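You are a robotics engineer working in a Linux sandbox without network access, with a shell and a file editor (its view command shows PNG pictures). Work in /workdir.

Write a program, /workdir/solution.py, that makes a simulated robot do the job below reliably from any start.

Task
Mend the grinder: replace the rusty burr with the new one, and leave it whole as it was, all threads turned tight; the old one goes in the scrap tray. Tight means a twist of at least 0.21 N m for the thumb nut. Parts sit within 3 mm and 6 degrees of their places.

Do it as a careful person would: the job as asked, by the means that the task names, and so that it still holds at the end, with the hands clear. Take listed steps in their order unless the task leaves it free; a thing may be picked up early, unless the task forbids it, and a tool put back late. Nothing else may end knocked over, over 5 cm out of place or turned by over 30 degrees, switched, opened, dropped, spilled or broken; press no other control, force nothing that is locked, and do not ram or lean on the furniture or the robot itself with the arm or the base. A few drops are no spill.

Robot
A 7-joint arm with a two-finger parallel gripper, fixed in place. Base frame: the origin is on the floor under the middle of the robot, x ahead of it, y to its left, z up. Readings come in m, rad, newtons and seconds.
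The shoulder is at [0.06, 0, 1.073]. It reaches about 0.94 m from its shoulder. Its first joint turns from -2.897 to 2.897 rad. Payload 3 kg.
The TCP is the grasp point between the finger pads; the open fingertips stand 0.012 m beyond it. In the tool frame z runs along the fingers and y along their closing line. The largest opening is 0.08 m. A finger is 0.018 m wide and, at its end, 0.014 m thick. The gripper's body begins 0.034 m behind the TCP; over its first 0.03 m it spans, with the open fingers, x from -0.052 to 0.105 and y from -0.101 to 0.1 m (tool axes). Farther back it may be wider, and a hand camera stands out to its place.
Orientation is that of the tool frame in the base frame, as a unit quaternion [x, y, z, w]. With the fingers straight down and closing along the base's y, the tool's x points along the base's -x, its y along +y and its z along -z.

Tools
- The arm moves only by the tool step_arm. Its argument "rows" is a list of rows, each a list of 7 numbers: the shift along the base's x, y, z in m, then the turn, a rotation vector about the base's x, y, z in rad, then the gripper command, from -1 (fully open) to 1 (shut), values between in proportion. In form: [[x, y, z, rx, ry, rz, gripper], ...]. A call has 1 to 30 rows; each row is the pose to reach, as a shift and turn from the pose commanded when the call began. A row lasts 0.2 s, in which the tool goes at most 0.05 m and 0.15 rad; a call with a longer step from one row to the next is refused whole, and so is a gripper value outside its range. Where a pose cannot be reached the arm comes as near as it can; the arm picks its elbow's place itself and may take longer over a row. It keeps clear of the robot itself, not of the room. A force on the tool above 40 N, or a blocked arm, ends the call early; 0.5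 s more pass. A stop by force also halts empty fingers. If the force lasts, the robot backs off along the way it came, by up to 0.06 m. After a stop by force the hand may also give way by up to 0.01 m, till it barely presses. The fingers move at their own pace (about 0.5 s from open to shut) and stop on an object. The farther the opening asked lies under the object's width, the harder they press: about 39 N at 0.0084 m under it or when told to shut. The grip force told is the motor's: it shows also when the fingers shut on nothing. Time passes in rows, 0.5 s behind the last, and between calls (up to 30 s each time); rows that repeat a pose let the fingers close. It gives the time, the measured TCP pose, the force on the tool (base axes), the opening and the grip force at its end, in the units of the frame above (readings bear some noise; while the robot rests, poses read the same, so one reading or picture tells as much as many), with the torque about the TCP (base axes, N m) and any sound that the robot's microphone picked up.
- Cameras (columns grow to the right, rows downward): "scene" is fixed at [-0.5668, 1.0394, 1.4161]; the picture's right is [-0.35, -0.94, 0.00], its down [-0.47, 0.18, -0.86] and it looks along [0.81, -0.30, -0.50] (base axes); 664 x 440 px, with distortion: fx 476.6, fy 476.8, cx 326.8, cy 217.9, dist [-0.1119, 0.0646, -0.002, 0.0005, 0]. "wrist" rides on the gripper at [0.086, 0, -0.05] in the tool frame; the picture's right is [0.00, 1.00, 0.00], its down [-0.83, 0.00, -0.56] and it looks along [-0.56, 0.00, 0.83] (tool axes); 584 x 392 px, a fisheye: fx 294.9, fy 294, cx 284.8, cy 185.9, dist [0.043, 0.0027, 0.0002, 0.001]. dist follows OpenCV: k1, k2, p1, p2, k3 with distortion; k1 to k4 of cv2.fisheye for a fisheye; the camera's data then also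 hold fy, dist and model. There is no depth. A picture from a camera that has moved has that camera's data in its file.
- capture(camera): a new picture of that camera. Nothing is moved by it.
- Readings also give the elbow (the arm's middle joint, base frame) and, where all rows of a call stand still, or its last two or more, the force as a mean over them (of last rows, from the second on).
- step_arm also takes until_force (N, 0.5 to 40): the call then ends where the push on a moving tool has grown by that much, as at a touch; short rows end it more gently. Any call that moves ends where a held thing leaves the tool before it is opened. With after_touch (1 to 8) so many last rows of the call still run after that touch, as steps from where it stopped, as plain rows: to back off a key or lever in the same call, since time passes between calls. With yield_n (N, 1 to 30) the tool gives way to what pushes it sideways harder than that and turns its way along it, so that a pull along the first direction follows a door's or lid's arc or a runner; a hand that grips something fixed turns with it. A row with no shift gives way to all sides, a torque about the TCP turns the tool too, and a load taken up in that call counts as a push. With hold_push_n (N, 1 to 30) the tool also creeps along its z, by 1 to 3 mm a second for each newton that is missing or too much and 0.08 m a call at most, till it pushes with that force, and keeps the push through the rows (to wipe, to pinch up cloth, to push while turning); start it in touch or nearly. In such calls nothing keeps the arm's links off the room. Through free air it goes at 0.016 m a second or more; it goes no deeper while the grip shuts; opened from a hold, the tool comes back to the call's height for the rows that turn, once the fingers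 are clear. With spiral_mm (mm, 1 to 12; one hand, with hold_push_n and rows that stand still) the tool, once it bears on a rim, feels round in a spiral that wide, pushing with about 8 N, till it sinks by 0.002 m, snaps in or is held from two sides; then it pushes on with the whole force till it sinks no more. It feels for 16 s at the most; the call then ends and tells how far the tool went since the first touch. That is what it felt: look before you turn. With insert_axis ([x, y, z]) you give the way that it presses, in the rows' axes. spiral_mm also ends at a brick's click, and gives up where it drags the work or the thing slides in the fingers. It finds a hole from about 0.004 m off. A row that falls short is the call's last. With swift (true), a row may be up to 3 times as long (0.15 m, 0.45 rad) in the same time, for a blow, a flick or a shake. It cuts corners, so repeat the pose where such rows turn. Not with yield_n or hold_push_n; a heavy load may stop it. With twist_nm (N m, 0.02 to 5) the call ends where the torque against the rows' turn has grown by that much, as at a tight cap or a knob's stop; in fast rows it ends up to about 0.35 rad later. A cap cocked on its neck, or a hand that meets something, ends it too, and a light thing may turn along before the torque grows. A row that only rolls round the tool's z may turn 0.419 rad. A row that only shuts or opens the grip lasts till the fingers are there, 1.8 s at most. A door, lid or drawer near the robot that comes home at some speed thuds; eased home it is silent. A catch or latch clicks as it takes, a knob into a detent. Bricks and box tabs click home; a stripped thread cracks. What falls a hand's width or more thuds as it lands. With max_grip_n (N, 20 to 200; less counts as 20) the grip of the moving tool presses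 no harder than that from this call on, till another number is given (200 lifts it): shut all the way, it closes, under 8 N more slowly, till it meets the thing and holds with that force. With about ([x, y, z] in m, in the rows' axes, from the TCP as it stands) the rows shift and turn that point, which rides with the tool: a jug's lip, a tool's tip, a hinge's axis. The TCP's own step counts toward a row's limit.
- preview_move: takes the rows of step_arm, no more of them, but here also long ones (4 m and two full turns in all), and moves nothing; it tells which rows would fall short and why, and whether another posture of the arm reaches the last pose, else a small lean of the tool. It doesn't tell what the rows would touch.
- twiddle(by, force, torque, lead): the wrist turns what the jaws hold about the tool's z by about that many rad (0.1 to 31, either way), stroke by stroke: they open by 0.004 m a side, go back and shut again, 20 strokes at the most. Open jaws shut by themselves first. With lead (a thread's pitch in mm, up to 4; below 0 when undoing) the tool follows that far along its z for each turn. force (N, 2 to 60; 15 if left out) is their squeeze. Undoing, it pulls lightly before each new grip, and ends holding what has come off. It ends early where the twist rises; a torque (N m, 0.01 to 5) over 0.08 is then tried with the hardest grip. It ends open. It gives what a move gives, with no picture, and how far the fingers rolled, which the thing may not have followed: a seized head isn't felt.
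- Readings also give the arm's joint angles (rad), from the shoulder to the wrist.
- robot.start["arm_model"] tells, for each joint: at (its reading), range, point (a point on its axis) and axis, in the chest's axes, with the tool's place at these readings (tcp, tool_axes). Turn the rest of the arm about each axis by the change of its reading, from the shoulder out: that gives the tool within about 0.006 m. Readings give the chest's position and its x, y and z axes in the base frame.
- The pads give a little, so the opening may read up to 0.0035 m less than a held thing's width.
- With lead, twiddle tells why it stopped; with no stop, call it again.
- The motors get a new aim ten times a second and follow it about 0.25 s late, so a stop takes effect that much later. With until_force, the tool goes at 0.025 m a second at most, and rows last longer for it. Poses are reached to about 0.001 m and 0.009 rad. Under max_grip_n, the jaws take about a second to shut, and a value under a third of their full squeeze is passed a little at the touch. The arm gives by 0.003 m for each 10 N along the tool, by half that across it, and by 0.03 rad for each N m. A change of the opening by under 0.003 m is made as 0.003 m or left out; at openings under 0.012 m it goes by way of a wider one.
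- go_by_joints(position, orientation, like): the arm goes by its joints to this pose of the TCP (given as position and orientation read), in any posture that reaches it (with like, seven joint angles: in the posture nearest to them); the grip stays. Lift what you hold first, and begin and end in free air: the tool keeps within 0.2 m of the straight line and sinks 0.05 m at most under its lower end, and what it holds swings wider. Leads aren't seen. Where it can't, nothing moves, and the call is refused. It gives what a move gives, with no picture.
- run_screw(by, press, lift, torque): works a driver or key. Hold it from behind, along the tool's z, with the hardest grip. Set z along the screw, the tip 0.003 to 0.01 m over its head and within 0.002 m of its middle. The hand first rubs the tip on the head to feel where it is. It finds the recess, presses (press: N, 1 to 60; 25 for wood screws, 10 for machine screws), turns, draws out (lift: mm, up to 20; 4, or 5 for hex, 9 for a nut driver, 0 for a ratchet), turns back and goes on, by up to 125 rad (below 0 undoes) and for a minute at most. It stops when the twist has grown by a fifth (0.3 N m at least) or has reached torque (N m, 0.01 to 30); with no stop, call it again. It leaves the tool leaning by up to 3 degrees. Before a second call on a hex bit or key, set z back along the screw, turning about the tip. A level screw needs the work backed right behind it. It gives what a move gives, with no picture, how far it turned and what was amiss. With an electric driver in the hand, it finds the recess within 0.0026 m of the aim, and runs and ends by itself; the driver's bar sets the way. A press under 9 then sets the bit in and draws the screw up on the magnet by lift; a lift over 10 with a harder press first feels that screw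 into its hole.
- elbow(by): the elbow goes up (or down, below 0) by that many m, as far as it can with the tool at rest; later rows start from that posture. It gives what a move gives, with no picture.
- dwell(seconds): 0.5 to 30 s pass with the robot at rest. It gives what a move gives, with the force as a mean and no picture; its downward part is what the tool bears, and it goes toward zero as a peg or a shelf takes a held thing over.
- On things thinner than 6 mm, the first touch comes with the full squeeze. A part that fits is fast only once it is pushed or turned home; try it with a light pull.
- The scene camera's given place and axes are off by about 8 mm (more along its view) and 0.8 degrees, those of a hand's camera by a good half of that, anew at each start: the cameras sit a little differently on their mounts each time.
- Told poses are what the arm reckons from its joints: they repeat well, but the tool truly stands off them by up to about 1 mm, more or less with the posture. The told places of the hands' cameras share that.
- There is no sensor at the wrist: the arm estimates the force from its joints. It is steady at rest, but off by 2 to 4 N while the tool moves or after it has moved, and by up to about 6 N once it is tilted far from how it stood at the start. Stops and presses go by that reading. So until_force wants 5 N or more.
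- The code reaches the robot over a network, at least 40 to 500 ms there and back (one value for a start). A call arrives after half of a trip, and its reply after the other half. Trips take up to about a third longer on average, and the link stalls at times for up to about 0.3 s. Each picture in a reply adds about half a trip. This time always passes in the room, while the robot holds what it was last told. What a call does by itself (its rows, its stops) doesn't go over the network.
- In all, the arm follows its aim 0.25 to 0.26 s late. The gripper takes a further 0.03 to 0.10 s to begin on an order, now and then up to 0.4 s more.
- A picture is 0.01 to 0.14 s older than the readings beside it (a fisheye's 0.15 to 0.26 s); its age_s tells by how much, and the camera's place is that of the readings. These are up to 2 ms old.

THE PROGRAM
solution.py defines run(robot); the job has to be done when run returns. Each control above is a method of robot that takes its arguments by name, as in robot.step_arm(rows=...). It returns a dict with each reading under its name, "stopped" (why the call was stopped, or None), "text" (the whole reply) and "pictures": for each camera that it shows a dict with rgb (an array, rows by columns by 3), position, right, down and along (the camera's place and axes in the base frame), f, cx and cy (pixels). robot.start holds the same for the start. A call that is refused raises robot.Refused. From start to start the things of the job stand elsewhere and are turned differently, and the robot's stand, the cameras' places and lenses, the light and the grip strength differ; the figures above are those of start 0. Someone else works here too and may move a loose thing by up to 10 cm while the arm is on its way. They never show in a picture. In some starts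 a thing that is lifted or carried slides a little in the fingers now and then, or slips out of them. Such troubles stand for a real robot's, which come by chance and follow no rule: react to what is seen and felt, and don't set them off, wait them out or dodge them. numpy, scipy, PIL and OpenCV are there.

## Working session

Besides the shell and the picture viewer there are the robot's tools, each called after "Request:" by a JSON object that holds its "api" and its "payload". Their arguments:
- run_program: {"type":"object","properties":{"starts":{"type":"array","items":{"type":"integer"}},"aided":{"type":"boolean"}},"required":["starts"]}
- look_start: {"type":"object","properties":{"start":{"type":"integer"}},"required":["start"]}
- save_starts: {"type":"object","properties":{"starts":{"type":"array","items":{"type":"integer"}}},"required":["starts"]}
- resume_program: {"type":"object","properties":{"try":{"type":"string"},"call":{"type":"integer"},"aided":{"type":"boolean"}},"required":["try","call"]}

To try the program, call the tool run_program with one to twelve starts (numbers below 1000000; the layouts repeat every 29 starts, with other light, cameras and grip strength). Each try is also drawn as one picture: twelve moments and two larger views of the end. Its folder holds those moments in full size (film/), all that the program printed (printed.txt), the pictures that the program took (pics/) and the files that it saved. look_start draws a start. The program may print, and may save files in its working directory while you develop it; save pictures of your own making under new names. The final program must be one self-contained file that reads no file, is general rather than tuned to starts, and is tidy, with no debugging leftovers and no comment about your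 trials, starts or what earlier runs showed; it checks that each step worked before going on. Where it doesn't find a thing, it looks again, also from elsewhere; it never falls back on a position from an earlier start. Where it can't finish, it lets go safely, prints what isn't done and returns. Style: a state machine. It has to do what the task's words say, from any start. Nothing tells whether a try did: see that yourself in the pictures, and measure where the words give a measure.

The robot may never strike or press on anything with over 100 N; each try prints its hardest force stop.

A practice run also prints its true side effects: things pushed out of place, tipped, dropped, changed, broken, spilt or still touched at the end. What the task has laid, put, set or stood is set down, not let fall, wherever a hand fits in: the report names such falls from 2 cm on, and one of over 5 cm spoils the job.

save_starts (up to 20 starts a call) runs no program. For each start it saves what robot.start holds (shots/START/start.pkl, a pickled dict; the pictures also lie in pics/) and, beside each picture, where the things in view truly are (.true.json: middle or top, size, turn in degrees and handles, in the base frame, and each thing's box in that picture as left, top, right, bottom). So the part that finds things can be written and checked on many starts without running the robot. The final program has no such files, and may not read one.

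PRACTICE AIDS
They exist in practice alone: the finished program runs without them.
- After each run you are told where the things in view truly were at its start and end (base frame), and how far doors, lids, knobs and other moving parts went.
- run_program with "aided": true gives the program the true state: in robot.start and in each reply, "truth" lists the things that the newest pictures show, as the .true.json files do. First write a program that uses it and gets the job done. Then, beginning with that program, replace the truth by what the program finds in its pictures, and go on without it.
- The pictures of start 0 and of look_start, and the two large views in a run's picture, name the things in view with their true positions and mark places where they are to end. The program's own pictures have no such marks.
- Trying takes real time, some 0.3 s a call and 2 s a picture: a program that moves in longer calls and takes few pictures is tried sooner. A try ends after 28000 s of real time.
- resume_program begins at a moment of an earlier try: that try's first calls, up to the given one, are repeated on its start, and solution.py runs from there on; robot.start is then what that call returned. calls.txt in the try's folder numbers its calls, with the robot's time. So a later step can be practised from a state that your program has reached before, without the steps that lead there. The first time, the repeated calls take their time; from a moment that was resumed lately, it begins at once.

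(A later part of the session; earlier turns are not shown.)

```bash
cd /workdir && cat src/70_job*
```

```text
# --------------------------------------------------------------------- job

class State(Enum):
    UNFOLD = auto()
    SURVEY = auto()
    CALIBRATE = auto()
    CHOOSE = auto()
    SEARCH = auto()
    UNSCREW = auto()
    TAKE_OFF = auto()
    TIP_OUT = auto()
    PICK_UP = auto()
    NUDGE = auto()
    SET_ASIDE = auto()
    SCRAP = auto()
    FIT = auto()
    TIGHTEN = auto()
    CHECK = auto()
    STRAIGHTEN = auto()
    FINISH = auto()
    RECOVER = auto()
    GIVE_UP = auto()
    DONE = auto()


class Job(Hands):
    """The state machine.  Each state is the method of its name and gives the next state."""

    MOST_STEPS = 400
    MOST_TROUBLES = 30

    def __init__(self, robot):
        super().__init__(robot)
        self.survey_views, self.nut_top = [], None
        self.surveys = self.straightenings = self.troubles = 0
        self.surveyed = self.tight = self.checked = False

    def run(self):
        state, steps = State.UNFOLD, 0
        while state is not State.DONE:
            steps += 1
            try:
                state = getattr(self, state.name.lower())()
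            except Trouble as trouble:
                print(f"{state.name.lower()}: {trouble}")
                self.troubles += 1
                self.bench.mishaps.append(self.goal)
                self.surveyed &= not isinstance(trouble, Shifted)
                state = State.RECOVER
            if state is not State.DONE and (steps > self.MOST_STEPS or self.troubles > self.MOST_TROUBLES):
                state = State.GIVE_UP

    def choose(self):
        """Decide from the state of the work what comes next."""
        bench, held = self.bench, self.arm.held
        if not self.surveyed:
            return State.SURVEY
        if self.nut_top is None:
            return State.CALIBRATE
        if held is bench.rusty:
            return State.SCRAP
        if held:
            due = held is bench.due() and not bench.stray
            return State.FIT if due and bench.ready(held, self.arm.in_hand) else State.SET_ASIDE
        if bench.missing():
            return State.SEARCH
        if bench.stray and not bench.covered(bench.stray):
            return State.PICK_UP
        if bench.in_hopper(bench.nut) and bench.stack[-1] is bench.hopper:
            return State.TIP_OUT
        if not bench.sound():
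            return State.UNSCREW if bench.stack[-1] is bench.nut else State.TAKE_OFF
        if bench.due() or not bench.in_tray(bench.rusty):
            return State.PICK_UP
        if not self.tight:
            return State.TIGHTEN
        return State.FINISH if self.checked else State.CHECK

    def unfold(self):
        self.regain_posture()
        return State.CHOOSE

    def sweep(self, radius, bearings):
        """Pictures from high over the table, along an arc."""
        if len(bearings) and bearing(self.arm.pose.p) > np.mean(bearings):
            bearings = bearings[::-1]
        views = []
        for angle in bearings:
            place = at_height(SHOULDER + radius * heading(angle), self.bench.level + 0.39)
            self.arm.go(Pose(place, hand_turn(angle, 0.3 if radius < 0.6 else 0.1)), stride=0.045, rest=2)
            views.append(self.arm.look())
        return views

    def survey(self):
        """Find the table, the grinder, the scrap tray and the board; each time from other places."""
        bench, shift = self.bench, (0, 12, -12)[self.surveys % 3]
        wider = 30 * min(self.surveys, 2) * (bench.tray is None)
        self.surveys += 1
        bearings = np.minimum((np.arange(-20 - wider, 101, 30) + shift) * DEG, LEFTMOST)
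        views = self.sweep(0.55, bearings)
        top = Table(views, bench.level).top
        views += self.sweep(0.69, [a for a in bearings[1:] - 15 * DEG if read_map(top, SHOULDER + 0.69 * heading(a))])
        self.survey_views = views
        self.chart()
        yaws = range(0, 360, 10) if self.nut_top is None else np.arange(-40, 41, 8) + bench.body.yaw / DEG
        fit, body = best_fit(
            locate([view], bench.grinder(), spun(Pose(at_height(place, bench.level)), yaws), 0.06,
                   leeway(10, 5 * (self.nut_top is None), 0, 10), keep=3)
            for place in bench.table.dark_places(views)
            for view in nearest_views(views, at_height(place, bench.level + 0.12), 3))
        if fit < 0.42:
            raise Shifted("the grinder was not found")
        bench.body, self.surveyed = body, True
        return State.CHOOSE

    def chart(self):
        """Lay the survey's pictures out and find the tray and the board in them."""
        bench, views = self.bench, self.survey_views
        bench.table = Table(views, bench.level)
        found = []
        for shape, colour, height in ((TRAY, is_red, 0.015), (BOARD, is_wood, 0.008)):
            guess = bench.table.oblong(views, colour, height)
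            fit, pose = best_fit(locate([view], shape, spun(guess, (0, -4, 4, -8, 8, 90)), 0.03, leeway(10, 0, 0, 6))
                                 for view in (nearest_views(views, guess.p, 2) if guess else []))
            found.append(pose if fit > 0.4 else None)
        bench.tray, bench.board = found[0] or bench.tray, found[1] or bench.board
        if found[0] is None:
            raise Shifted("the scrap tray was not found")

    def calibrate(self):
        """Learn the camera's true mount from views of the grinder, and the heights from a touch."""
        arm, bench = self.arm, self.bench
        angle, radius = bearing(bench.body.p), min(length((bench.body.p - SHOULDER)[:2]), 0.76)
        views = []
        for back, height, yaw, lean in ((0.03, 0.3, -1.0, 0), (0, 0.23, -1.0, 0), (0, 0.23, 0.6, 0), (0, 0.23, 2.2, 0),
                                        (0, 0.245, 2.2, 0.84), (0.06, 0.28, 2.2, 0.84)):
            place = at_height(SHOULDER + (radius - back) * heading(angle), bench.level + height)
            views.append(self.approach(within_reach(Pose(place, hand_turn(angle + yaw, lean)), 0.01), 0.0))
        _, body = calibrate(views, bench.grinder(), bench.body.at(bench.level), 10 * MM)
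        bench.body = max(spun(body, (0, 90, 180, 270)), key=lambda pose: refine(
            views, CRANK, pose.raised(bench.crank.seat), leeway(1, 1, 0.5, 2), pivot=0 * UP)[0])
        fit, bench.body = calibrate(views, bench.grinder(), bench.body.at(bench.level), 10 * MM)
        if fit < 0.35:
            arm.mount.error = np.zeros(6)
            raise Shifted("the views of the grinder do not agree")
        self.nut_top = self.feel_nut_top()
        bench.level = self.nut_top - NUT_TOP
        _, bench.body = calibrate(views, bench.grinder(), bench.body.at(bench.level), 0.0)
        self.chart()
        return State.CHOOSE

    def search(self):
        """Find a part: first round where it was last seen, then all over the table, and last on the grinder."""
        bench, part = self.bench, self.bench.missing()
        by_shaft = part.pose and length(part.pose.p - bench.body(UP * SHAFT_TOP)) < 0.15
        if by_shaft and self.inspect_seat(part, self.look_round(bench.body.p + UP * (part.seat + 0.02), 0.18)):
            return State.CHOOSE
        pose = self.find(part, self.table_places(part), 0.4 if part.pose or self.surveys < 2 else 0.34)
        if pose is None:
            pose = self.find(part, bench.body(PERCHES), 0.48)
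            bench.stray = part if pose else bench.stray
        part.pose, part.lost = pose, pose is None
        if part.lost and not (by_shaft and bench.uncover(part)):
            raise Shifted(f"the {part.name} was not found")
        return State.CHOOSE

    def table_places(self, part):
        """Where on the table a lost part is looked for, the likeliest place first."""
        views = self.survey_views
        if part.pose:
            last = at_height(part.pose(part.shape.middle), self.bench.level)
            if length(last - self.bench.body.p) > 0.08:
                yield last
            views = self.look_round(last, 0.32, (-1.6, 0, 1.6))
        yield from self.likely_places(part, views)

    def reach_seat(self, part):
        """Look at the grinder and bring the open jaws round a part on its shaft."""
        bench = self.bench
        self.arm.jaws(part.gape)
        tool = bench.seat_grasp(part)
        self.follow_body(self.approach(tool.at(bench.level + SHAFT_TOP), 0.05))
        self.straddle(part, bench.seat_grasp(part))

    def draw_off(self):
        """Lift the gripped top part clear of the shaft."""
        arm, bench = self.arm, self.bench
        part, z = bench.stack.pop(), arm.pose.p[2]
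        part.proud, part.amiss = 0.0, False
        try:
            arm.lift(bench.level + SHAFT_TOP + part.hold + 0.016)
        except HeldBack:
            arm.lower(z)
            self.let_go()
            raise
        self.follow_body(arm.look())

    def unscrew(self):
        """Undo the thumb nut by half turns, and try after each whether it is free."""
        arm, nut = self.arm, self.bench.nut
        self.tight = self.checked = False
        self.reach_seat(nut)
        for stroke in range(16):
            arm.roll(-np.pi if stroke else -np.pi / 2)
            self.clamp(nut, arm.pose * usual_hold(nut), nut.width)
            if stroke:
                arm.roll(np.pi, 0.25, PITCH / 2)
            else:
                self.ease_nut(np.pi)
            if arm.tug():
                self.draw_off()
                return State.CHOOSE
            arm.release(nut.width + 0.011)
            nut.proud = min(nut.proud + PITCH / 2, THREAD_LENGTH)
        raise Trouble("the thumb nut does not come off")

    def take_off(self):
        """Grip the top part, level it so that it does not bind, and lift it off."""
        arm, bench = self.arm, self.bench
        part = bench.stack[-1]
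        self.reach_seat(part)
        self.clamp(part, bench.loosely_seated(part), part.width)
        if part.sag:
            arm.aim(bench.seat(part).raised(MM) * arm.in_hand.inv())
        self.draw_off()
        return State.CHOOSE

    def tip_out(self):
        """The thumb nut may lie in the hopper: take that off by its rim and empty it just over the table."""
        arm, bench, hopper = self.arm, self.bench, self.bench.hopper
        grip = bench.rim_grip(-self.nut_side())
        arm.jaws(grip.gape)
        self.straddle(hopper, self.approach_grinder(grip.tool))
        self.clamp(hopper, bench.seat(hopper), grip.width)
        self.draw_off()
        tip = Pose(r=Rot.from_rotvec([np.sign(arm.in_hand.axis[1]) * 108 * DEG, 0, 0]))
        tool = bench.parking(hopper, arm.in_hand, self.gape, arm.pose.p, tip)[1]
        self.travel(tool and tool.raised(POURING_HEIGHT))
        bench.nut.pose = tool * arm.in_hand
        bench.spoilt_spots.append((HOPPER, bench.nut.pose))
        arm.go(tool.raised(POURING_HEIGHT) * tip, rest=2)
        arm.go(tool.raised(POURING_HEIGHT + 0.03) * tip, tool.raised(POURING_HEIGHT + 0.03))
        return State.CHOOSE

    def pick_up(self):
        arm, bench, part = self.arm, self.bench, self.bench.wanted()
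        before, grip = part.pose, bench.best_grip(part)
        if grip is None:
            return State.NUDGE
        arm.jaws(grip.gape)
        if not self.follow_part(part, self.approach(grip.tool, 0.055)):
            raise Trouble(f"the {part.name} is not where it was")
        part.lost = True
        self.straddle(part, part.pose * before.inv() * grip.tool)
        self.clamp(part, part.pose, grip.width)
        bench.taken_up(part)
        if length((part.pose.p - bench.body.p)[:2]) < 0.05:
            arm.lift(arm.pose.p[2] + 0.1)
        return State.CHOOSE

    def nudge(self):
        """With the shut fingers, push a part that cannot be gripped to where it can."""
        arm, bench, part = self.arm, self.bench, self.bench.wanted()
        part.lost = True
        tool, shift = bench.nudging(part) or (None, None)
        if tool is None:
            bench.uncover(part)
            raise Shifted(f"there is no room to grip the {part.name}")
        arm.jaws(0.0)
        self.travel(tool.raised(0.055))
        self.straddle(part, tool)
        arm.push(shift)
        part.pose = part.pose.moved(at_height(arm.pose.p - tool.p, 0.0))
        bench.mishaps.append(tool)
        arm.lift(tool.p[2] + 0.055)
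        return State.CHOOSE

    def set_aside(self):
        arm, bench = self.arm, self.bench
        self.follow_hold(arm.look())
        self.set_down(bench.parking(arm.held, arm.in_hand, self.gape, arm.pose.p)[1])
        return State.CHOOSE

    def scrap(self):
        """Set the rusty burr down in the tray."""
        arm, bench = self.arm, self.bench
        view = self.approach(bench.tray_placing(arm.held, arm.in_hand, self.gape), 0.04)
        self.follow_hold(view)
        self.follow_tray(view)
        self.set_down(bench.tray_placing(arm.held, arm.in_hand, self.gape))
        return State.CHOOSE

    def fit(self):
        """Thread the held part on the shaft, feeling for the way where it catches."""
        arm, bench, part = self.arm, self.bench, self.arm.held
        clear = bench.level + SHAFT_TOP + part.hold + GRIP_POINT[2]
        view = self.approach(bench.seating(part, arm.in_hand).at(clear), 0.022)
        self.follow_hold(view)
        self.follow_body(view)
        if not bench.ready(part, arm.in_hand):
            return State.SET_ASIDE
        tool = bench.seating(part, arm.in_hand)
        arm.aim(tool.at(clear + 0.008))
        for _ in range(5):
            short = arm.lower(tool.p[2] - 6 * MM, 0.002 if part.hold < 0.02 else 0.004) - 6 * MM
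            if short < 2.2 * MM:
                break
            arm.feel_for_hole()
        if short < -5 * MM:
            raise Shifted(f"the {part.name} did not meet its seat")
        if short > 4 * MM:
            print(f"fit: the {part.name} does not go home; it is gripped anew")
            bench.stack.append(part)
            self.draw_off()
            return State.SET_ASIDE
        self.let_go()
        arm.lift(bench.level + SHAFT_TOP + 0.045)
        self.inspect_seat(part, [arm.look()] + self.look_round(bench.seat(part).p + UP * 0.02, 0.17, (0.0,)))
        return State.CHOOSE

    def tighten(self):
        """Run the nut down until its twist is well over what is asked; a narrow margin has to be measured twice."""
        arm, nut = self.arm, self.bench.nut
        self.reach_seat(nut)
        start_yaw, turns, firmest = hand_angles(arm.pose)[2] + 0.65 * np.pi, 0.0, 0.0
        while turns < THREAD_LENGTH / PITCH + 3:
            twist = self.nut_twist() if self.nut_stroke(start_yaw) else 0.0
            turned = max((start_yaw - hand_angles(arm.pose)[2]) / (2 * np.pi), 0.15)
            turns, nut.proud = turns + turned, max(nut.proud - turned * PITCH, 0.0)
            if twist > 1.55 * TIGHT or min(twist, firmest) > 1.25 * TIGHT:
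                print(f"the thumb nut is tight at {twist:.2f} N m")
                self.tight, nut.proud = True, 0.0
                arm.lift(self.nut_top + 0.04)
                return State.CHOOSE
            firmest = max(firmest, twist)
        nut.amiss = True
        raise Trouble("the thumb nut does not come tight")

    def check(self):
        """See that the crank is in line, feel that the nut is as low as it was, and look into the scrap tray."""
        bench = self.bench
        if abs(self.crank_skew()) > min(3 + self.straightenings, 5.5) * DEG:
            return State.STRAIGHTEN
        proud = self.feel_nut_top() - self.nut_top
        if abs(proud) > 1.3 * MM:
            (bench.crank if abs(proud) < 3 * MM else bench.burr).amiss = True
            raise Trouble(f"the thumb nut stands {proud / MM:.1f} mm higher than it did")
        view, = self.look_round(bench.rusty.pose(BURR.middle), 0.2, (0.0,))
        self.follow_tray(view)
        self.follow_part(bench.rusty, view)
        self.checked = True
        return State.CHOOSE

    def straighten(self):
        """Ease the nut, and bring the crank in line by closing the jaws loosely round its knob."""
        arm, bench = self.arm, self.bench
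        self.tight = False
        self.straightenings += 1
        self.reach_seat(bench.nut)
        self.pinch(bench.nut, bench.nut.width)
        self.ease_nut(100 * DEG)
        arm.jaws(KNOB_GAPE)
        arm.lift(self.nut_top + 0.04)
        self.straddle(bench.crank, self.approach_grinder(bench.knob_grasp()))
        for width in (KNOB_WIDTH + 0.012, KNOB_WIDTH + 2 * MM, KNOB_GAPE):
            arm.jaws(width)
        arm.lift(self.nut_top + 0.04)
        return State.CHOOSE

    def retire(self):
        angle, z = bearing(self.arm.pose.p), self.bench.level + 0.3
        self.arm.lift(z)
        self.arm.go(Pose(at_height(SHOULDER + 0.45 * heading(angle), z + 0.08), hand_turn(angle)))

    def finish(self):
        self.retire()
        print("the grinder is mended, and the rusty burr is in the scrap tray")
        return State.DONE

    def recover(self):
        """Let go of what is fast or has slipped, and raise the hand clear of the work."""
        arm, bench = self.arm, self.bench
        if arm.held in (None, *bench.stack) or arm.jaws_empty():
            self.let_go()
        try:
            arm.lift(bench.level + SHAFT_TOP + 0.065)
        except HeldBack:
            self.let_go()
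            raise
        if arm.awry():
            self.regain_posture()
        return State.CHOOSE

    def put_down(self):
        """Get rid of a held part gently: on a free spot or, failing that, right under the hand."""
        arm = self.arm
        try:
            if arm.held:
                self.set_aside()
        finally:
            if arm.held:
                arm.lower(self.bench.level)
                self.let_go()

    def give_up(self):
        bench = self.bench
        for step in (self.recover, self.put_down, self.retire):
            try:
                step()
            except Trouble as trouble:
                print(f"give up: {trouble}")
        left = [f"fit the {part.name}" for part in bench.order if part not in bench.stack or part.amiss]
        left += [] if bench.in_tray(bench.rusty) else ["put the rusty burr in the scrap tray"]
        print("not done:", ", ".join(left + ["check the assembly" if self.tight else "tighten the thumb nut"]))
        return State.DONE


def run(robot):
    Job(robot).run()
```

Request:
{"api": "run_program", "payload": {"starts": [128,129,130,131,132,133,134,135,136,137,138,139]}}

```text
start 128: the program ran to its end; ended at 884 s after 430 calls; force stops 0; side effects: none; picture: runs/077_start128/film.png
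truly, at the start (base frame, m): hand grinder body middle [0.518, 0.641, 0.81], turned -4.0 degrees; new burr middle [0.611, 0.387, 0.743], turned -101.0 degrees; ring burr middle [0.518, 0.641, 0.82], turned -4.0 degrees; bean hopper middle [0.518, 0.641, 0.852], turned -4.0 degrees; grinder crank middle [0.561, 0.638, 0.895], turned -4.0 degrees; thumb nut middle [0.518, 0.641, 0.898], turned -4.0 degrees; rusty burr middle [0.518, 0.641, 0.819], turned -4.0 degrees; mill scrap top [0.312, 0.746, 0.724], turned -55.0 degrees
truly, at the end (base frame, m): hand grinder body middle [0.518, 0.641, 0.81], turned -4.0 degrees; new burr middle [0.518, 0.641, 0.819], turned -34.0 degrees; ring burr middle [0.518, 0.64, 0.82], turned -4.0 degrees; bean hopper middle [0.518, 0.64, 0.852], turned 3.0 degrees; grinder crank middle [0.561, 0.638, 0.895], turned -4.0 degrees; thumb nut middle [0.518, 0.641, 0.898], turned 74.0 degrees; rusty burr middle [0.308, 0.75, 0.739], turned -1.0 degrees; mill scrap top [0.312, 0.746, 0.724], turned -55.0 degrees
pick_up: the hopper is not where it was
the thumb nut is tight at 0.34 N m
the grinder is mended, and the rusty burr is in the scrap tray

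start 129: the program ran to its end; ended at 996 s after 524 calls; force stops 0; side effects: none; picture: runs/077_start129/film.png
truly, at the start (base frame, m): hand grinder body middle [0.538, 0.625, 0.81], turned -62.0 degrees; new burr middle [0.503, 0.287, 0.735], turned -125.0 degrees; ring burr middle [0.538, 0.625, 0.82], turned -62.0 degrees; bean hopper middle [0.538, 0.625, 0.852], turned -62.0 degrees; grinder crank middle [0.558, 0.587, 0.895], turned -62.0 degrees; thumb nut middle [0.538, 0.625, 0.898], turned -62.0 degrees; mill scrap top [0.344, 0.759, 0.724], turned -75.0 degrees
truly, at the end (base frame, m): hand grinder body middle [0.538, 0.625, 0.81], turned -62.0 degrees; ring burr middle [0.538, 0.626, 0.82], turned -61.0 degrees; bean hopper middle [0.538, 0.625, 0.852], turned -63.0 degrees; grinder crank middle [0.557, 0.587, 0.895], turned -63.0 degrees; thumb nut middle [0.538, 0.625, 0.898], turned -10.0 degrees; rusty burr middle [0.344, 0.758, 0.739], turned -32.0 degrees; mill scrap top [0.344, 0.759, 0.724], turned -75.0 degrees
the thumb nut is tight at 0.39 N m
the thumb nut is tight at 0.38 N m
the grinder is mended, and the rusty burr is in the scrap tray

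start 130: the program ran to its end; ended at 806 s after 418 calls; force stops 0; side effects: none; picture: runs/077_start130/film.png
truly, at the start (base frame, m): hand grinder body middle [0.368, 0.635, 0.81], turned -85.0 degrees; new burr middle [0.231, 0.508, 0.735], turned -67.0 degrees; ring burr middle [0.368, 0.635, 0.82], turned -85.0 degrees; bean hopper middle [0.368, 0.635, 0.852], turned -85.0 degrees; grinder crank middle [0.372, 0.593, 0.895], turned -85.0 degrees; thumb nut middle [0.368, 0.635, 0.898], turned -85.0 degrees; rusty burr middle [0.368, 0.635, 0.819], turned -85.0 degrees; mill scrap top [0.191, 0.795, 0.724], turned -51.0 degrees
truly, at the end (base frame, m): hand grinder body middle [0.368, 0.636, 0.81], turned -85.0 degrees; ring burr middle [0.367, 0.636, 0.82], turned -85.0 degrees; bean hopper middle [0.368, 0.637, 0.852], turned -85.0 degrees; grinder crank middle [0.371, 0.594, 0.895], turned -87.0 degrees; thumb nut middle [0.368, 0.636, 0.898], turned -20.0 degrees; rusty burr middle [0.187, 0.794, 0.739], turned -37.0 degrees; mill scrap top [0.191, 0.795, 0.724], turned -51.0 degrees
the thumb nut is tight at 0.58 N m
the grinder is mended, and the rusty burr is in the scrap tray

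start 131: the program ran to its end; ended at 945 s after 456 calls; force stops 0; side effects: none; picture: runs/077_start131/film.png
truly, at the start (base frame, m): hand grinder body middle [0.252, 0.517, 0.81], turned -5.0 degrees; new burr middle [0.622, 0.336, 0.743], turned -63.0 degrees; ring burr middle [0.252, 0.517, 0.82], turned -5.0 degrees; bean hopper middle [0.252, 0.517, 0.852], turned -5.0 degrees; grinder crank middle [0.295, 0.513, 0.895], turned -5.0 degrees; thumb nut middle [0.252, 0.517, 0.898], turned -5.0 degrees; mill scrap top [0.252, 0.781, 0.724], turned -55.0 degrees
truly, at the end (base frame, m): hand grinder body middle [0.252, 0.517, 0.81], turned -5.0 degrees; new burr middle [0.252, 0.517, 0.819], turned -128.0 degrees; ring burr middle [0.252, 0.517, 0.82], turned 8.0 degrees; bean hopper middle [0.252, 0.517, 0.852], turned -5.0 degrees; grinder crank middle [0.294, 0.513, 0.895], turned -6.0 degrees; thumb nut middle [0.252, 0.517, 0.898], turned 67.0 degrees; rusty burr middle [0.247, 0.781, 0.739], turned 122.0 degrees; mill scrap top [0.252, 0.781, 0.724], turned -55.0 degrees
set_aside: the ring burr has slipped out of the fingers
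the thumb nut is tight at 0.49 N m
the grinder is mended, and the rusty burr is in the scrap tray

start 132: the program ran to its end; ended at 875 s after 444 calls; force stops 0; side effects: none; picture: runs/077_start132/film.png
truly, at the start (base frame, m): hand grinder body middle [0.548, 0.005, 0.81], turned -98.0 degrees; new burr middle [0.571, -0.215, 0.743], turned -34.0 degrees; ring burr middle [0.548, 0.005, 0.82], turned -98.0 degrees; bean hopper middle [0.548, 0.005, 0.852], turned -98.0 degrees; grinder crank middle [0.542, -0.038, 0.895], turned -98.0 degrees; thumb nut middle [0.548, 0.005, 0.898], turned -98.0 degrees; rusty burr middle [0.548, 0.005, 0.819], turned -98.0 degrees; mill scrap top [0.625, 0.244, 0.724], turned -112.0 degrees; scrap tray middle [0.625, 0.244, 0.734], turned -112.0 degrees
truly, at the end (base frame, m): hand grinder body middle [0.548, 0.004, 0.81], turned -98.0 degrees; new burr middle [0.549, 0.004, 0.819], turned -18.0 degrees; ring burr middle [0.55, 0.003, 0.82], turned -99.0 degrees; bean hopper middle [0.549, 0.004, 0.852], turned -98.0 degrees; grinder crank middle [0.542, -0.038, 0.895], turned -99.0 degrees; thumb nut middle [0.548, 0.004, 0.898], turned 124.0 degrees; rusty burr middle [0.625, 0.244, 0.739], turned -121.0 degrees; mill scrap top [0.625, 0.244, 0.724], turned -112.0 degrees; scrap tray middle [0.625, 0.244, 0.734], turned -112.0 degrees
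the thumb nut is tight at 0.40 N m
the grinder is mended, and the rusty burr is in the scrap tray

start 133: the program ran to its end; ended at 818 s after 410 calls; force stops 1, the hardest at 40 N; side effects: none; picture: runs/077_start133/film.png
truly, at the start (base frame, m): hand grinder body middle [0.305, 0.615, 0.81], turned -31.0 degrees; new burr middle [0.521, 0.561, 0.743], turned -139.0 degrees; ring burr middle [0.305, 0.615, 0.82], turned -31.0 degrees; bean hopper middle [0.305, 0.615, 0.852], turned -31.0 degrees; grinder crank middle [0.342, 0.593, 0.895], turned -31.0 degrees; thumb nut middle [0.305, 0.615, 0.898], turned -31.0 degrees; rusty burr middle [0.305, 0.615, 0.819], turned -31.0 degrees; mill scrap top [0.224, 0.783, 0.724], turned -54.0 degrees
truly, at the end (base frame, m): hand grinder body middle [0.305, 0.615, 0.81], turned -31.0 degrees; new burr middle [0.304, 0.615, 0.819], turned 49.0 degrees; ring burr middle [0.304, 0.615, 0.82], turned -31.0 degrees; bean hopper middle [0.304, 0.615, 0.852], turned -31.0 degrees; grinder crank middle [0.341, 0.592, 0.895], turned -33.0 degrees; thumb nut middle [0.305, 0.615, 0.898], turned 32.0 degrees; rusty burr middle [0.221, 0.782, 0.739], turned 26.0 degrees; mill scrap top [0.224, 0.783, 0.724], turned -54.0 degrees
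the thumb nut is tight at 0.49 N m
the grinder is mended, and the rusty burr is in the scrap tray

start 134: the program ran to its end; ended at 889 s after 461 calls; force stops 0; side effects: none; picture: runs/077_start134/film.png
truly, at the start (base frame, m): hand grinder body middle [0.347, 0.56, 0.81], turned -77.0 degrees; new burr middle [0.339, 0.393, 0.735], turned 114.0 degrees; ring burr middle [0.347, 0.56, 0.82], turned -77.0 degrees; bean hopper middle [0.347, 0.56, 0.852], turned -77.0 degrees; grinder crank middle [0.357, 0.518, 0.895], turned -77.0 degrees; thumb nut middle [0.347, 0.56, 0.898], turned -77.0 degrees; rusty burr middle [0.347, 0.56, 0.819], turned -77.0 degrees; mill scrap top [0.186, 0.724, 0.724], turned -82.0 degrees
truly, at the end (base frame, m): hand grinder body middle [0.347, 0.56, 0.81], turned -77.0 degrees; ring burr middle [0.349, 0.561, 0.82], turned -77.0 degrees; bean hopper middle [0.348, 0.561, 0.852], turned -77.0 degrees; grinder crank middle [0.356, 0.518, 0.895], turned -78.0 degrees; thumb nut middle [0.347, 0.56, 0.898], turned -11.0 degrees; rusty burr middle [0.182, 0.724, 0.739], turned -21.0 degrees; mill scrap top [0.186, 0.723, 0.724], turned -82.0 degrees
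the thumb nut is tight at 0.57 N m
the grinder is mended, and the rusty burr is in the scrap tray

start 135: the program ran to its end; ended at 858 s after 447 calls; force stops 0; side effects: none; picture: runs/077_start135/film.png
truly, at the start (base frame, m): hand grinder body middle [0.364, 0.54, 0.81], turned -70.0 degrees; new burr middle [0.379, 0.378, 0.735], turned 104.0 degrees; ring burr middle [0.364, 0.54, 0.82], turned -70.0 degrees; bean hopper middle [0.364, 0.54, 0.852], turned -70.0 degrees; grinder crank middle [0.379, 0.499, 0.895], turned -70.0 degrees; thumb nut middle [0.364, 0.54, 0.898], turned -70.0 degrees; rusty burr middle [0.364, 0.54, 0.819], turned -70.0 degrees; mill scrap top [0.214, 0.652, 0.724], turned -61.0 degrees
truly, at the end (base frame, m): hand grinder body middle [0.364, 0.54, 0.81], turned -70.0 degrees; new burr middle [0.364, 0.541, 0.819], turned -120.0 degrees; ring burr middle [0.364, 0.54, 0.82], turned 79.0 degrees; bean hopper middle [0.364, 0.541, 0.852], turned -70.0 degrees; grinder crank middle [0.378, 0.5, 0.895], turned -71.0 degrees; thumb nut middle [0.364, 0.54, 0.898], turned -8.0 degrees; rusty burr middle [0.212, 0.651, 0.739], turned 18.0 degrees; mill scrap top [0.214, 0.652, 0.724], turned -61.0 degrees; scrap tray middle [0.214, 0.652, 0.734], turned -61.0 degrees
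the thumb nut is tight at 0.48 N m
the grinder is mended, and the rusty burr is in the scrap tray

start 136: the program ran to its end; ended at 884 s after 414 calls; force stops 0; side effects: none; picture: runs/077_start136/film.png
truly, at the start (base frame, m): hand grinder body middle [0.408, 0.603, 0.81], turned -23.0 degrees; new burr middle [0.593, 0.339, 0.743], turned -83.0 degrees; ring burr middle [0.408, 0.603, 0.82], turned -23.0 degrees; bean hopper middle [0.408, 0.603, 0.852], turned -23.0 degrees; grinder crank middle [0.448, 0.587, 0.895], turned -23.0 degrees; thumb nut middle [0.408, 0.603, 0.898], turned -23.0 degrees; rusty burr middle [0.408, 0.603, 0.819], turned -23.0 degrees; mill scrap top [0.255, 0.817, 0.724], turned -26.0 degrees
truly, at the end (base frame, m): hand grinder body middle [0.408, 0.604, 0.81], turned -23.0 degrees; new burr middle [0.408, 0.604, 0.819], turned -24.0 degrees; ring burr middle [0.408, 0.604, 0.82], turned -22.0 degrees; bean hopper middle [0.407, 0.604, 0.852], turned -23.0 degrees; grinder crank middle [0.447, 0.587, 0.895], turned -25.0 degrees; thumb nut middle [0.408, 0.604, 0.898], turned 39.0 degrees; rusty burr middle [0.253, 0.816, 0.739], turned 48.0 degrees; mill scrap top [0.255, 0.817, 0.724], turned -26.0 degrees
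the thumb nut is tight at 0.48 N m
the grinder is mended, and the rusty burr is in the scrap tray

start 137: the program ran to its end; ended at 1009 s after 493 calls; force stops 0; side effects: none; picture: runs/077_start137/film.png
truly, at the start (base frame, m): hand grinder body middle [0.502, 0.586, 0.81], turned 24.0 degrees; new burr middle [0.575, 0.484, 0.735], turned -76.0 degrees; ring burr middle [0.502, 0.586, 0.82], turned 24.0 degrees; bean hopper middle [0.502, 0.586, 0.852], turned 24.0 degrees; grinder crank middle [0.541, 0.603, 0.895], turned 24.0 degrees; thumb nut middle [0.502, 0.586, 0.898], turned 24.0 degrees; mill scrap top [0.325, 0.663, 0.724], turned -69.0 degrees
truly, at the end (base frame, m): hand grinder body middle [0.502, 0.586, 0.81], turned 24.0 degrees; ring burr middle [0.502, 0.586, 0.82], turned 38.0 degrees; bean hopper middle [0.502, 0.586, 0.852], turned 24.0 degrees; grinder crank middle [0.541, 0.602, 0.895], turned 22.0 degrees; thumb nut middle [0.502, 0.586, 0.898], turned 93.0 degrees; rusty burr middle [0.326, 0.655, 0.739], turned 73.0 degrees; mill scrap top [0.325, 0.663, 0.724], turned -69.0 degrees
the thumb nut is tight at 0.55 N m
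the thumb nut is tight at 0.45 N m
the grinder is mended, and the rusty burr is in the scrap tray

start 138: the program ran to its end; ended at 942 s after 466 calls; force stops 0; side effects: none; picture: runs/077_start138/film.png
truly, at the start (base frame, m): hand grinder body middle [0.317, 0.541, 0.81], turned -7.0 degrees; new burr middle [0.373, 0.418, 0.735], turned 76.0 degrees; ring burr middle [0.317, 0.541, 0.82], turned -7.0 degrees; bean hopper middle [0.317, 0.541, 0.852], turned -7.0 degrees; grinder crank middle [0.359, 0.536, 0.895], turned -7.0 degrees; thumb nut middle [0.317, 0.541, 0.898], turned -7.0 degrees; rusty burr middle [0.317, 0.541, 0.819], turned -7.0 degrees; mill scrap top [0.16, 0.728, 0.724], turned -31.0 degrees; grinder parts board middle [0.575, 0.367, 0.73], turned -44.0 degrees
truly, at the end (base frame, m): hand grinder body middle [0.316, 0.542, 0.81], turned -7.0 degrees; new burr middle [0.316, 0.542, 0.819], turned -159.0 degrees; ring burr middle [0.316, 0.542, 0.82], turned -5.0 degrees; bean hopper middle [0.316, 0.542, 0.852], turned -7.0 degrees; grinder crank middle [0.358, 0.536, 0.895], turned -8.0 degrees; thumb nut middle [0.316, 0.542, 0.898], turned 64.0 degrees; rusty burr middle [0.16, 0.727, 0.739], turned 109.0 degrees; mill scrap top [0.16, 0.728, 0.724], turned -31.0 degrees
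the thumb nut is tight at 0.49 N m
the grinder is mended, and the rusty burr is in the scrap tray

start 139: the program ran to its end; ended at 1067 s after 488 calls; force stops 0; side effects: none; picture: runs/077_start139/film.png
truly, at the start (base frame, m): hand grinder body middle [0.245, 0.576, 0.81], turned -77.0 degrees; new burr middle [0.478, 0.514, 0.743], turned -9.0 degrees; ring burr middle [0.245, 0.576, 0.82], turned -77.0 degrees; bean hopper middle [0.245, 0.576, 0.852], turned -77.0 degrees; grinder crank middle [0.255, 0.534, 0.895], turned -77.0 degrees; thumb nut middle [0.245, 0.576, 0.898], turned -77.0 degrees; mill scrap top [0.064, 0.71, 0.724], turned -68.0 degrees
truly, at the end (base frame, m): hand grinder body middle [0.245, 0.576, 0.81], turned -76.0 degrees; new burr middle [0.245, 0.577, 0.819], turned 139.0 degrees; ring burr middle [0.245, 0.577, 0.82], turned -92.0 degrees; bean hopper middle [0.245, 0.577, 0.852], turned -77.0 degrees; grinder crank middle [0.254, 0.534, 0.895], turned -78.0 degrees; thumb nut middle [0.245, 0.576, 0.898], turned -8.0 degrees; rusty burr middle [0.061, 0.711, 0.739], turned -9.0 degrees; mill scrap top [0.064, 0.71, 0.724], turned -68.0 degrees
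take_off: the hopper has slipped out of the fingers
the thumb nut is tight at 0.43 N m
the grinder is mended, and the rusty burr is in the scrap tray
```

```bash
cd /workdir && cat dev/seen.py && python3 dev/seen.py 077 && cat src/20_shapes* src/25_things*
```

```text
exec(open('/workdir/dev/lib.py').read())
import json
from PIL import Image
ims=[];lab=[]
for r in sorted(glob.glob('/workdir/runs/%s*'%sys.argv[1])):
    s=int(r.split('start')[1]); t=json.load(open(f'/workdir/shots/{s%29}/pics/000_scene.true.json')); t=t if isinstance(t,list) else t.get('things',t)
    b=tpose([x for x in t if 'body' in x['name']][0],.18); best=None
    for f in sorted(glob.glob(r+'/pics/*wrist.png'),key=lambda f:int(f.split('/')[-1].split('_')[0]))[25:]:
        p=json.load(open(f[:-3]+'json')); d=b.p+UP*.1-p['position']
        if length(d)>.2 or d@p['along']/length(d)<.97: continue
        p['rgb']=np.array(Image.open(f)); v=View(p,Mount(),[])
        fit,pose=locate([v],BURR,[b.raised(.084+k*MM) for k in(-6,0,6)],.02,leeway(5,5,1,1))
        ring=locate([v],RING,[b.raised(.084+k*MM) for k in(-6,0,6)],.02,leeway(5,5,1,1))[0]
        if fit>.45 and fit>ring+.05: best=(v,pose,f)
    if not best: print(s,'none'); continue
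    v,pose,f=best; c=v.project(pose(BURR.middle)).astype(int)
    ims.append(cv2.resize((255*(v.rgb/255)**.7).astype(np.uint8)[max(c[1]-70,0):c[1]+70,c[0]-70:c[0]+70],(280,280),interpolation=cv2.INTER_CUBIC)); lab.append(f'{s} {f[-13:-10]}')
show(ims,6,lab)
# ------------------------------------------------------------------ shapes

class Shape:
    """Edges and solids of a thing.  Sizes are given in mm from its foot."""

    def __init__(self):
        self.points = np.zeros((0, 3))
        self.tangents = np.zeros((0, 3))
        self.boxes, self.cones, self.limbs, self.balls = [], [], [], []

    def _edge(self, points, tangents):
        self.points = np.vstack([self.points, points * MM])
        self.tangents = np.vstack([self.tangents, tangents])
        return self

    def circle(self, radius, z, count, x=0.0):
        a = (np.arange(count) + 0.5) * 2 * np.pi / count
        c, s = np.cos(a), np.sin(a)
        return self._edge(np.c_[x + radius * c, radius * s, z + 0 * a], np.c_[-s, c, 0 * a])

    def line(self, start, end, count):
        way = np.subtract(end, start, dtype=float)
        along = (np.arange(count)[:, None] + 1) / (count + 1)
        return self._edge(start + along * way, np.tile(way / length(way), (count, 1)))

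    def rails(self, x0, x1, half, z, count):
        return self.line((x0, -half, z), (x1, -half, z), count).line((x1, half, z), (x0, half, z), count)

    def rectangle(self, half_x, half_y, z, count):
        self.rails(-half_x, half_x, half_y, z, count)
        self.line((half_x, -half_y, z), (half_x, half_y, z), count)
        return self.line((-half_x, half_y, z), (-half_x, -half_y, z), count)

    def box(self, low, high):
        self.boxes.append((np.array(low) * MM, np.array(high) * MM))
        return self

    def cone(self, z0, z1, r0, r1, x=0.0, limb=0, bore=(0, 0)):
        """A solid of revolution; limb is the number of edge points on each flank."""
        self.cones.append(np.array([z0, z1, r0, r1, x, *bore]) * MM)
        self.limbs.append(limb)
        return self

    def ball(self, radius, x, z):
        """The outline of a ball."""
        self.balls.append((np.array([x, 0, z]) * MM, radius * MM))
        return self

    def joined(self, other, lift):
        """A new shape: this one with the other standing lift (m) above its foot."""
        both = Shape()
        both.points = np.vstack([self.points, other.points + UP * lift])
        both.tangents = np.vstack([self.tangents, other.tangents])
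        both.boxes = self.boxes + [(a + UP * lift, b + UP * lift) for a, b in other.boxes]
        both.cones = self.cones + [c + [lift, lift, 0, 0, 0, 0, 0] for c in other.cones]
        both.limbs = self.limbs + other.limbs
        both.balls = self.balls + [(centre + UP * lift, radius) for centre, radius in other.balls]
        return both

    def contains(self, points, margin=0.0):
        x, y, z = points[..., 0], points[..., 1], points[..., 2]
        hit = np.zeros(x.shape, bool)
        for low, high in self.boxes:
            a, b = low - margin, high + margin
            hit |= (x > a[0]) & (x < b[0]) & (y > a[1]) & (y < b[1]) & (z > a[2]) & (z < b[2])
        for z0, z1, r0, r1, cx, b0, b1 in self.cones:
            share, out = np.clip((z - z0) / (z1 - z0), 0, 1), np.hypot(x - cx, y)
            hit |= ((z > z0 - margin) & (z < z1 + margin)
                    & (out < r0 + (r1 - r0) * share + margin) & (out >= b0 + (b1 - b0) * share - margin))
        return hit

    @cached_property
    def solids(self):
        """For each solid, points spread over its surface."""
        clouds, gap = [], 9 * MM
        for low, high in self.boxes:
            axes = [np.linspace(a, b, int((b - a) / gap) + 2) for a, b in zip(low, high)]
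            grid = np.stack(np.meshgrid(*axes), -1).reshape(-1, 3)
            clouds.append(grid[((grid == low) | (grid == high)).any(1)])
        for z0, z1, r0, r1, cx, *_ in self.cones:
            a, t = np.meshgrid(np.linspace(0, 2 * np.pi, 4 * int(3 + 1.2 * max(r0, r1) / gap), endpoint=False),
                               np.linspace(0, 1, int((z1 - z0) / gap) + 2))
            r = r0 + t * (r1 - r0)
            clouds.append(np.stack([cx + r * np.cos(a), r * np.sin(a), z0 + t * (z1 - z0)], -1).reshape(-1, 3))
        return clouds

    @cached_property
    def skin(self):
        return np.vstack(self.solids)

    @cached_property
    def corners(self):
        return self.skin[ConvexHull(self.skin).vertices]

    @cached_property
    def middle(self):
        return (self.skin.min(0) + self.skin.max(0)) / 2

    def outline(self, eye):
        """Edge points and tangents, with the flanks as they are seen from eye."""
        points, tangents = [self.points], [self.tangents]
        for (z0, z1, r0, r1, cx, *_), count in zip(self.cones, self.limbs):
            away = np.hypot(eye[0] - cx, eye[1])
            cosine = (r0 + (r1 - r0) * (eye[2] - z0) / (z1 - z0)) / max(away, 1e-9)
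            if count == 0 or abs(cosine) > 0.7:
                continue
            for side in (-1, 1):
                out = heading(np.arctan2(eye[1], eye[0] - cx) + side * np.arccos(cosine))
                start, way = out * r0 + [cx, 0, z0], out * (r1 - r0) + UP * (z1 - z0)
                points.append(start + (np.arange(count)[:, None] + 0.5) / count * way)
                tangents.append(np.tile(way / length(way), (count, 1)))
        for centre, radius in self.balls:
            away = length(eye - centre)
            rim = Shape().circle(np.sqrt(max(1 - (radius / away) ** 2, 0)) * radius / MM, radius ** 2 / away / MM, 30)
            facing = Pose(centre, Rot.from_euler("ZY", [azimuth(eye - centre), np.arccos((eye - centre)[2] / away)]))
            points.append(facing(rim.points))
            tangents.append(facing.r.apply(rim.tangents))
        return np.vstack(points), np.vstack(tangents)


@lru_cache(maxsize=32)
def hand_shape(opening):
    """The gripper with its camera, in the tool frame."""
    half = opening / 2 / MM
    shape = (Shape().box((-22, -102, -60), (22, 102, -35)).box((-30, -102, -105), (30, 102, -60))
             .box((-53, -16, -95), (-22, 16, -55)).box((88, -14, -85), (112, 14, -50))
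             .cone(-260, -105, 55, 46))
    for side in (-1, 1):
        for inner, outer, z0, z1, width in ((0, 15, -10, 12, 10), (5, 21, -20, -10, 10), (10, 27, -35, -20, 11)):
            y = sorted([side * (half + inner), side * (half + outer)])
            shape.box((-width, y[0], z0), (width, y[1], z1))
    return shape


FOREARM = Shape().box((-52, -52, -52), (52, 52, 52)).box((-48, 30, -230), (48, 128, 48)).cone(-400, -220, 58, 58)
BODY = (Shape().rectangle(56, 56, 81, 20).rectangle(62.3, 62.3, 6, 6).circle(26, 88, 30)
        .box((-62, -62, 0), (62, 62, 6)).box((-52, -52, 0), (52, 52, 78)).box((-55.5, -55.5, 78), (55.5, 55.5, 81))
        .cone(81, 88, 30, 30).cone(88, 167, 5.3, 5.3, limb=6).cone(168, 180, 3, 3, limb=4))
BURR = (Shape().circle(6.2, 30, 24).circle(9.6, 30, 24).circle(14.6, 16, 12).circle(14.6, 0.5, 24).circle(6.2, 0, 24)
        .cone(0, 16, 14.6, 14.6, limb=4).cone(16, 30, 14.4, 9.6, limb=4))
RING = (Shape().circle(12.4, 32, 40).circle(24.8, 31, 40).circle(24.8, 0.5, 40).circle(16.6, 0, 60)
        .cone(0, 31, 24.8, 24.8, limb=8, bore=(16.6, 12.5)))
HOPPER = (Shape().circle(48.14, 44.2, 60).circle(44.8, 44.2, 60).circle(11, 48, 16).circle(6.2, 48, 16)
          .circle(29, 0, 30).rails(-44, -12, 4.3, 42.7, 7).rails(12, 44, 4.3, 42.7, 7)
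          .cone(0, 14, 29, 29, limb=3).cone(14, 30, 29, 42).cone(30, 42.5, 42, 48).cone(36, 48, 11, 11)
          .box((-44, -4.3, 38), (44, 4.3, 42)))
CRANK = (Shape().rectangle(11, 11, 13, 4).rectangle(4.5, 4.5, 13, 3).rectangle(11, 11, 0, 4).rails(11, 75, 6.1, 3.5, 16)
         .box((-11, -11, 0), (11, 11, 13)).box((11, -6, 0), (94, 6, 3.5)).ball(13, x=84, z=25)
         .cone(4, 14, 5, 6, x=84).cone(14, 25, 6.5, 13, x=84).cone(25, 37, 13, 5, x=84))
NUT = (Shape().circle(11.07, 18, 30).circle(13.7, 15, 12).circle(13.5, 0.5, 24).circle(3, 0, 10)
       .cone(0, 15, 13.6, 13.6, limb=4).cone(15, 18, 13.6, 11))
BOARD = (Shape().rectangle(150, 120, 8, 30).box((-150, -120, 0), (150, 120, 8))   # its pegs may be at either end
         .box((96, -4, 8), (104, 4, 20)).box((96, -74, 8), (104, -66, 20))
         .box((-104, -4, 8), (-96, 4, 20)).box((-104, 66, 8), (-96, 74, 20)))
TRAY = (Shape().rails(-55, 55, 50, 28, 18).line((65, -40, 28), (65, 40, 28), 14).line((-65, -40, 28), (-65, 40, 28), 14)
        .box((-65, -50, 0), (65, 50, 4)).box((-65, -50, 0), (65, -47, 28)).box((-65, 47, 0), (65, 50, 28))
        .box((-65, -50, 0), (-62, 50, 28)).box((62, -50, 0), (65, 50, 28)))

# where a dropped part may come to rest on the grinder
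PERCHES = ([(x, y, 0.082) for x in (-0.03, 0.03) for y in (-0.03, 0.03)]
           + [(0, 0, z) for z in (0.097, 0.112, 0.154)])
KNOB = np.array([0.084, 0.0, 0.026])    # on the crank
KNOB_WIDTH = 0.025
KNOB_GAPE = 0.06            # the opening that passes the knob of a crank that is askew
SHAFT_TOP = 0.180           # heights over the grinder's foot
NUT_TOP = 0.187
THREAD_LENGTH = 0.0062
PITCH = 0.001
TRAY_FLOOR = 0.004
POURING_HEIGHT = 0.075      # raised so far, the hand just clears the table when it tips the hopper
```

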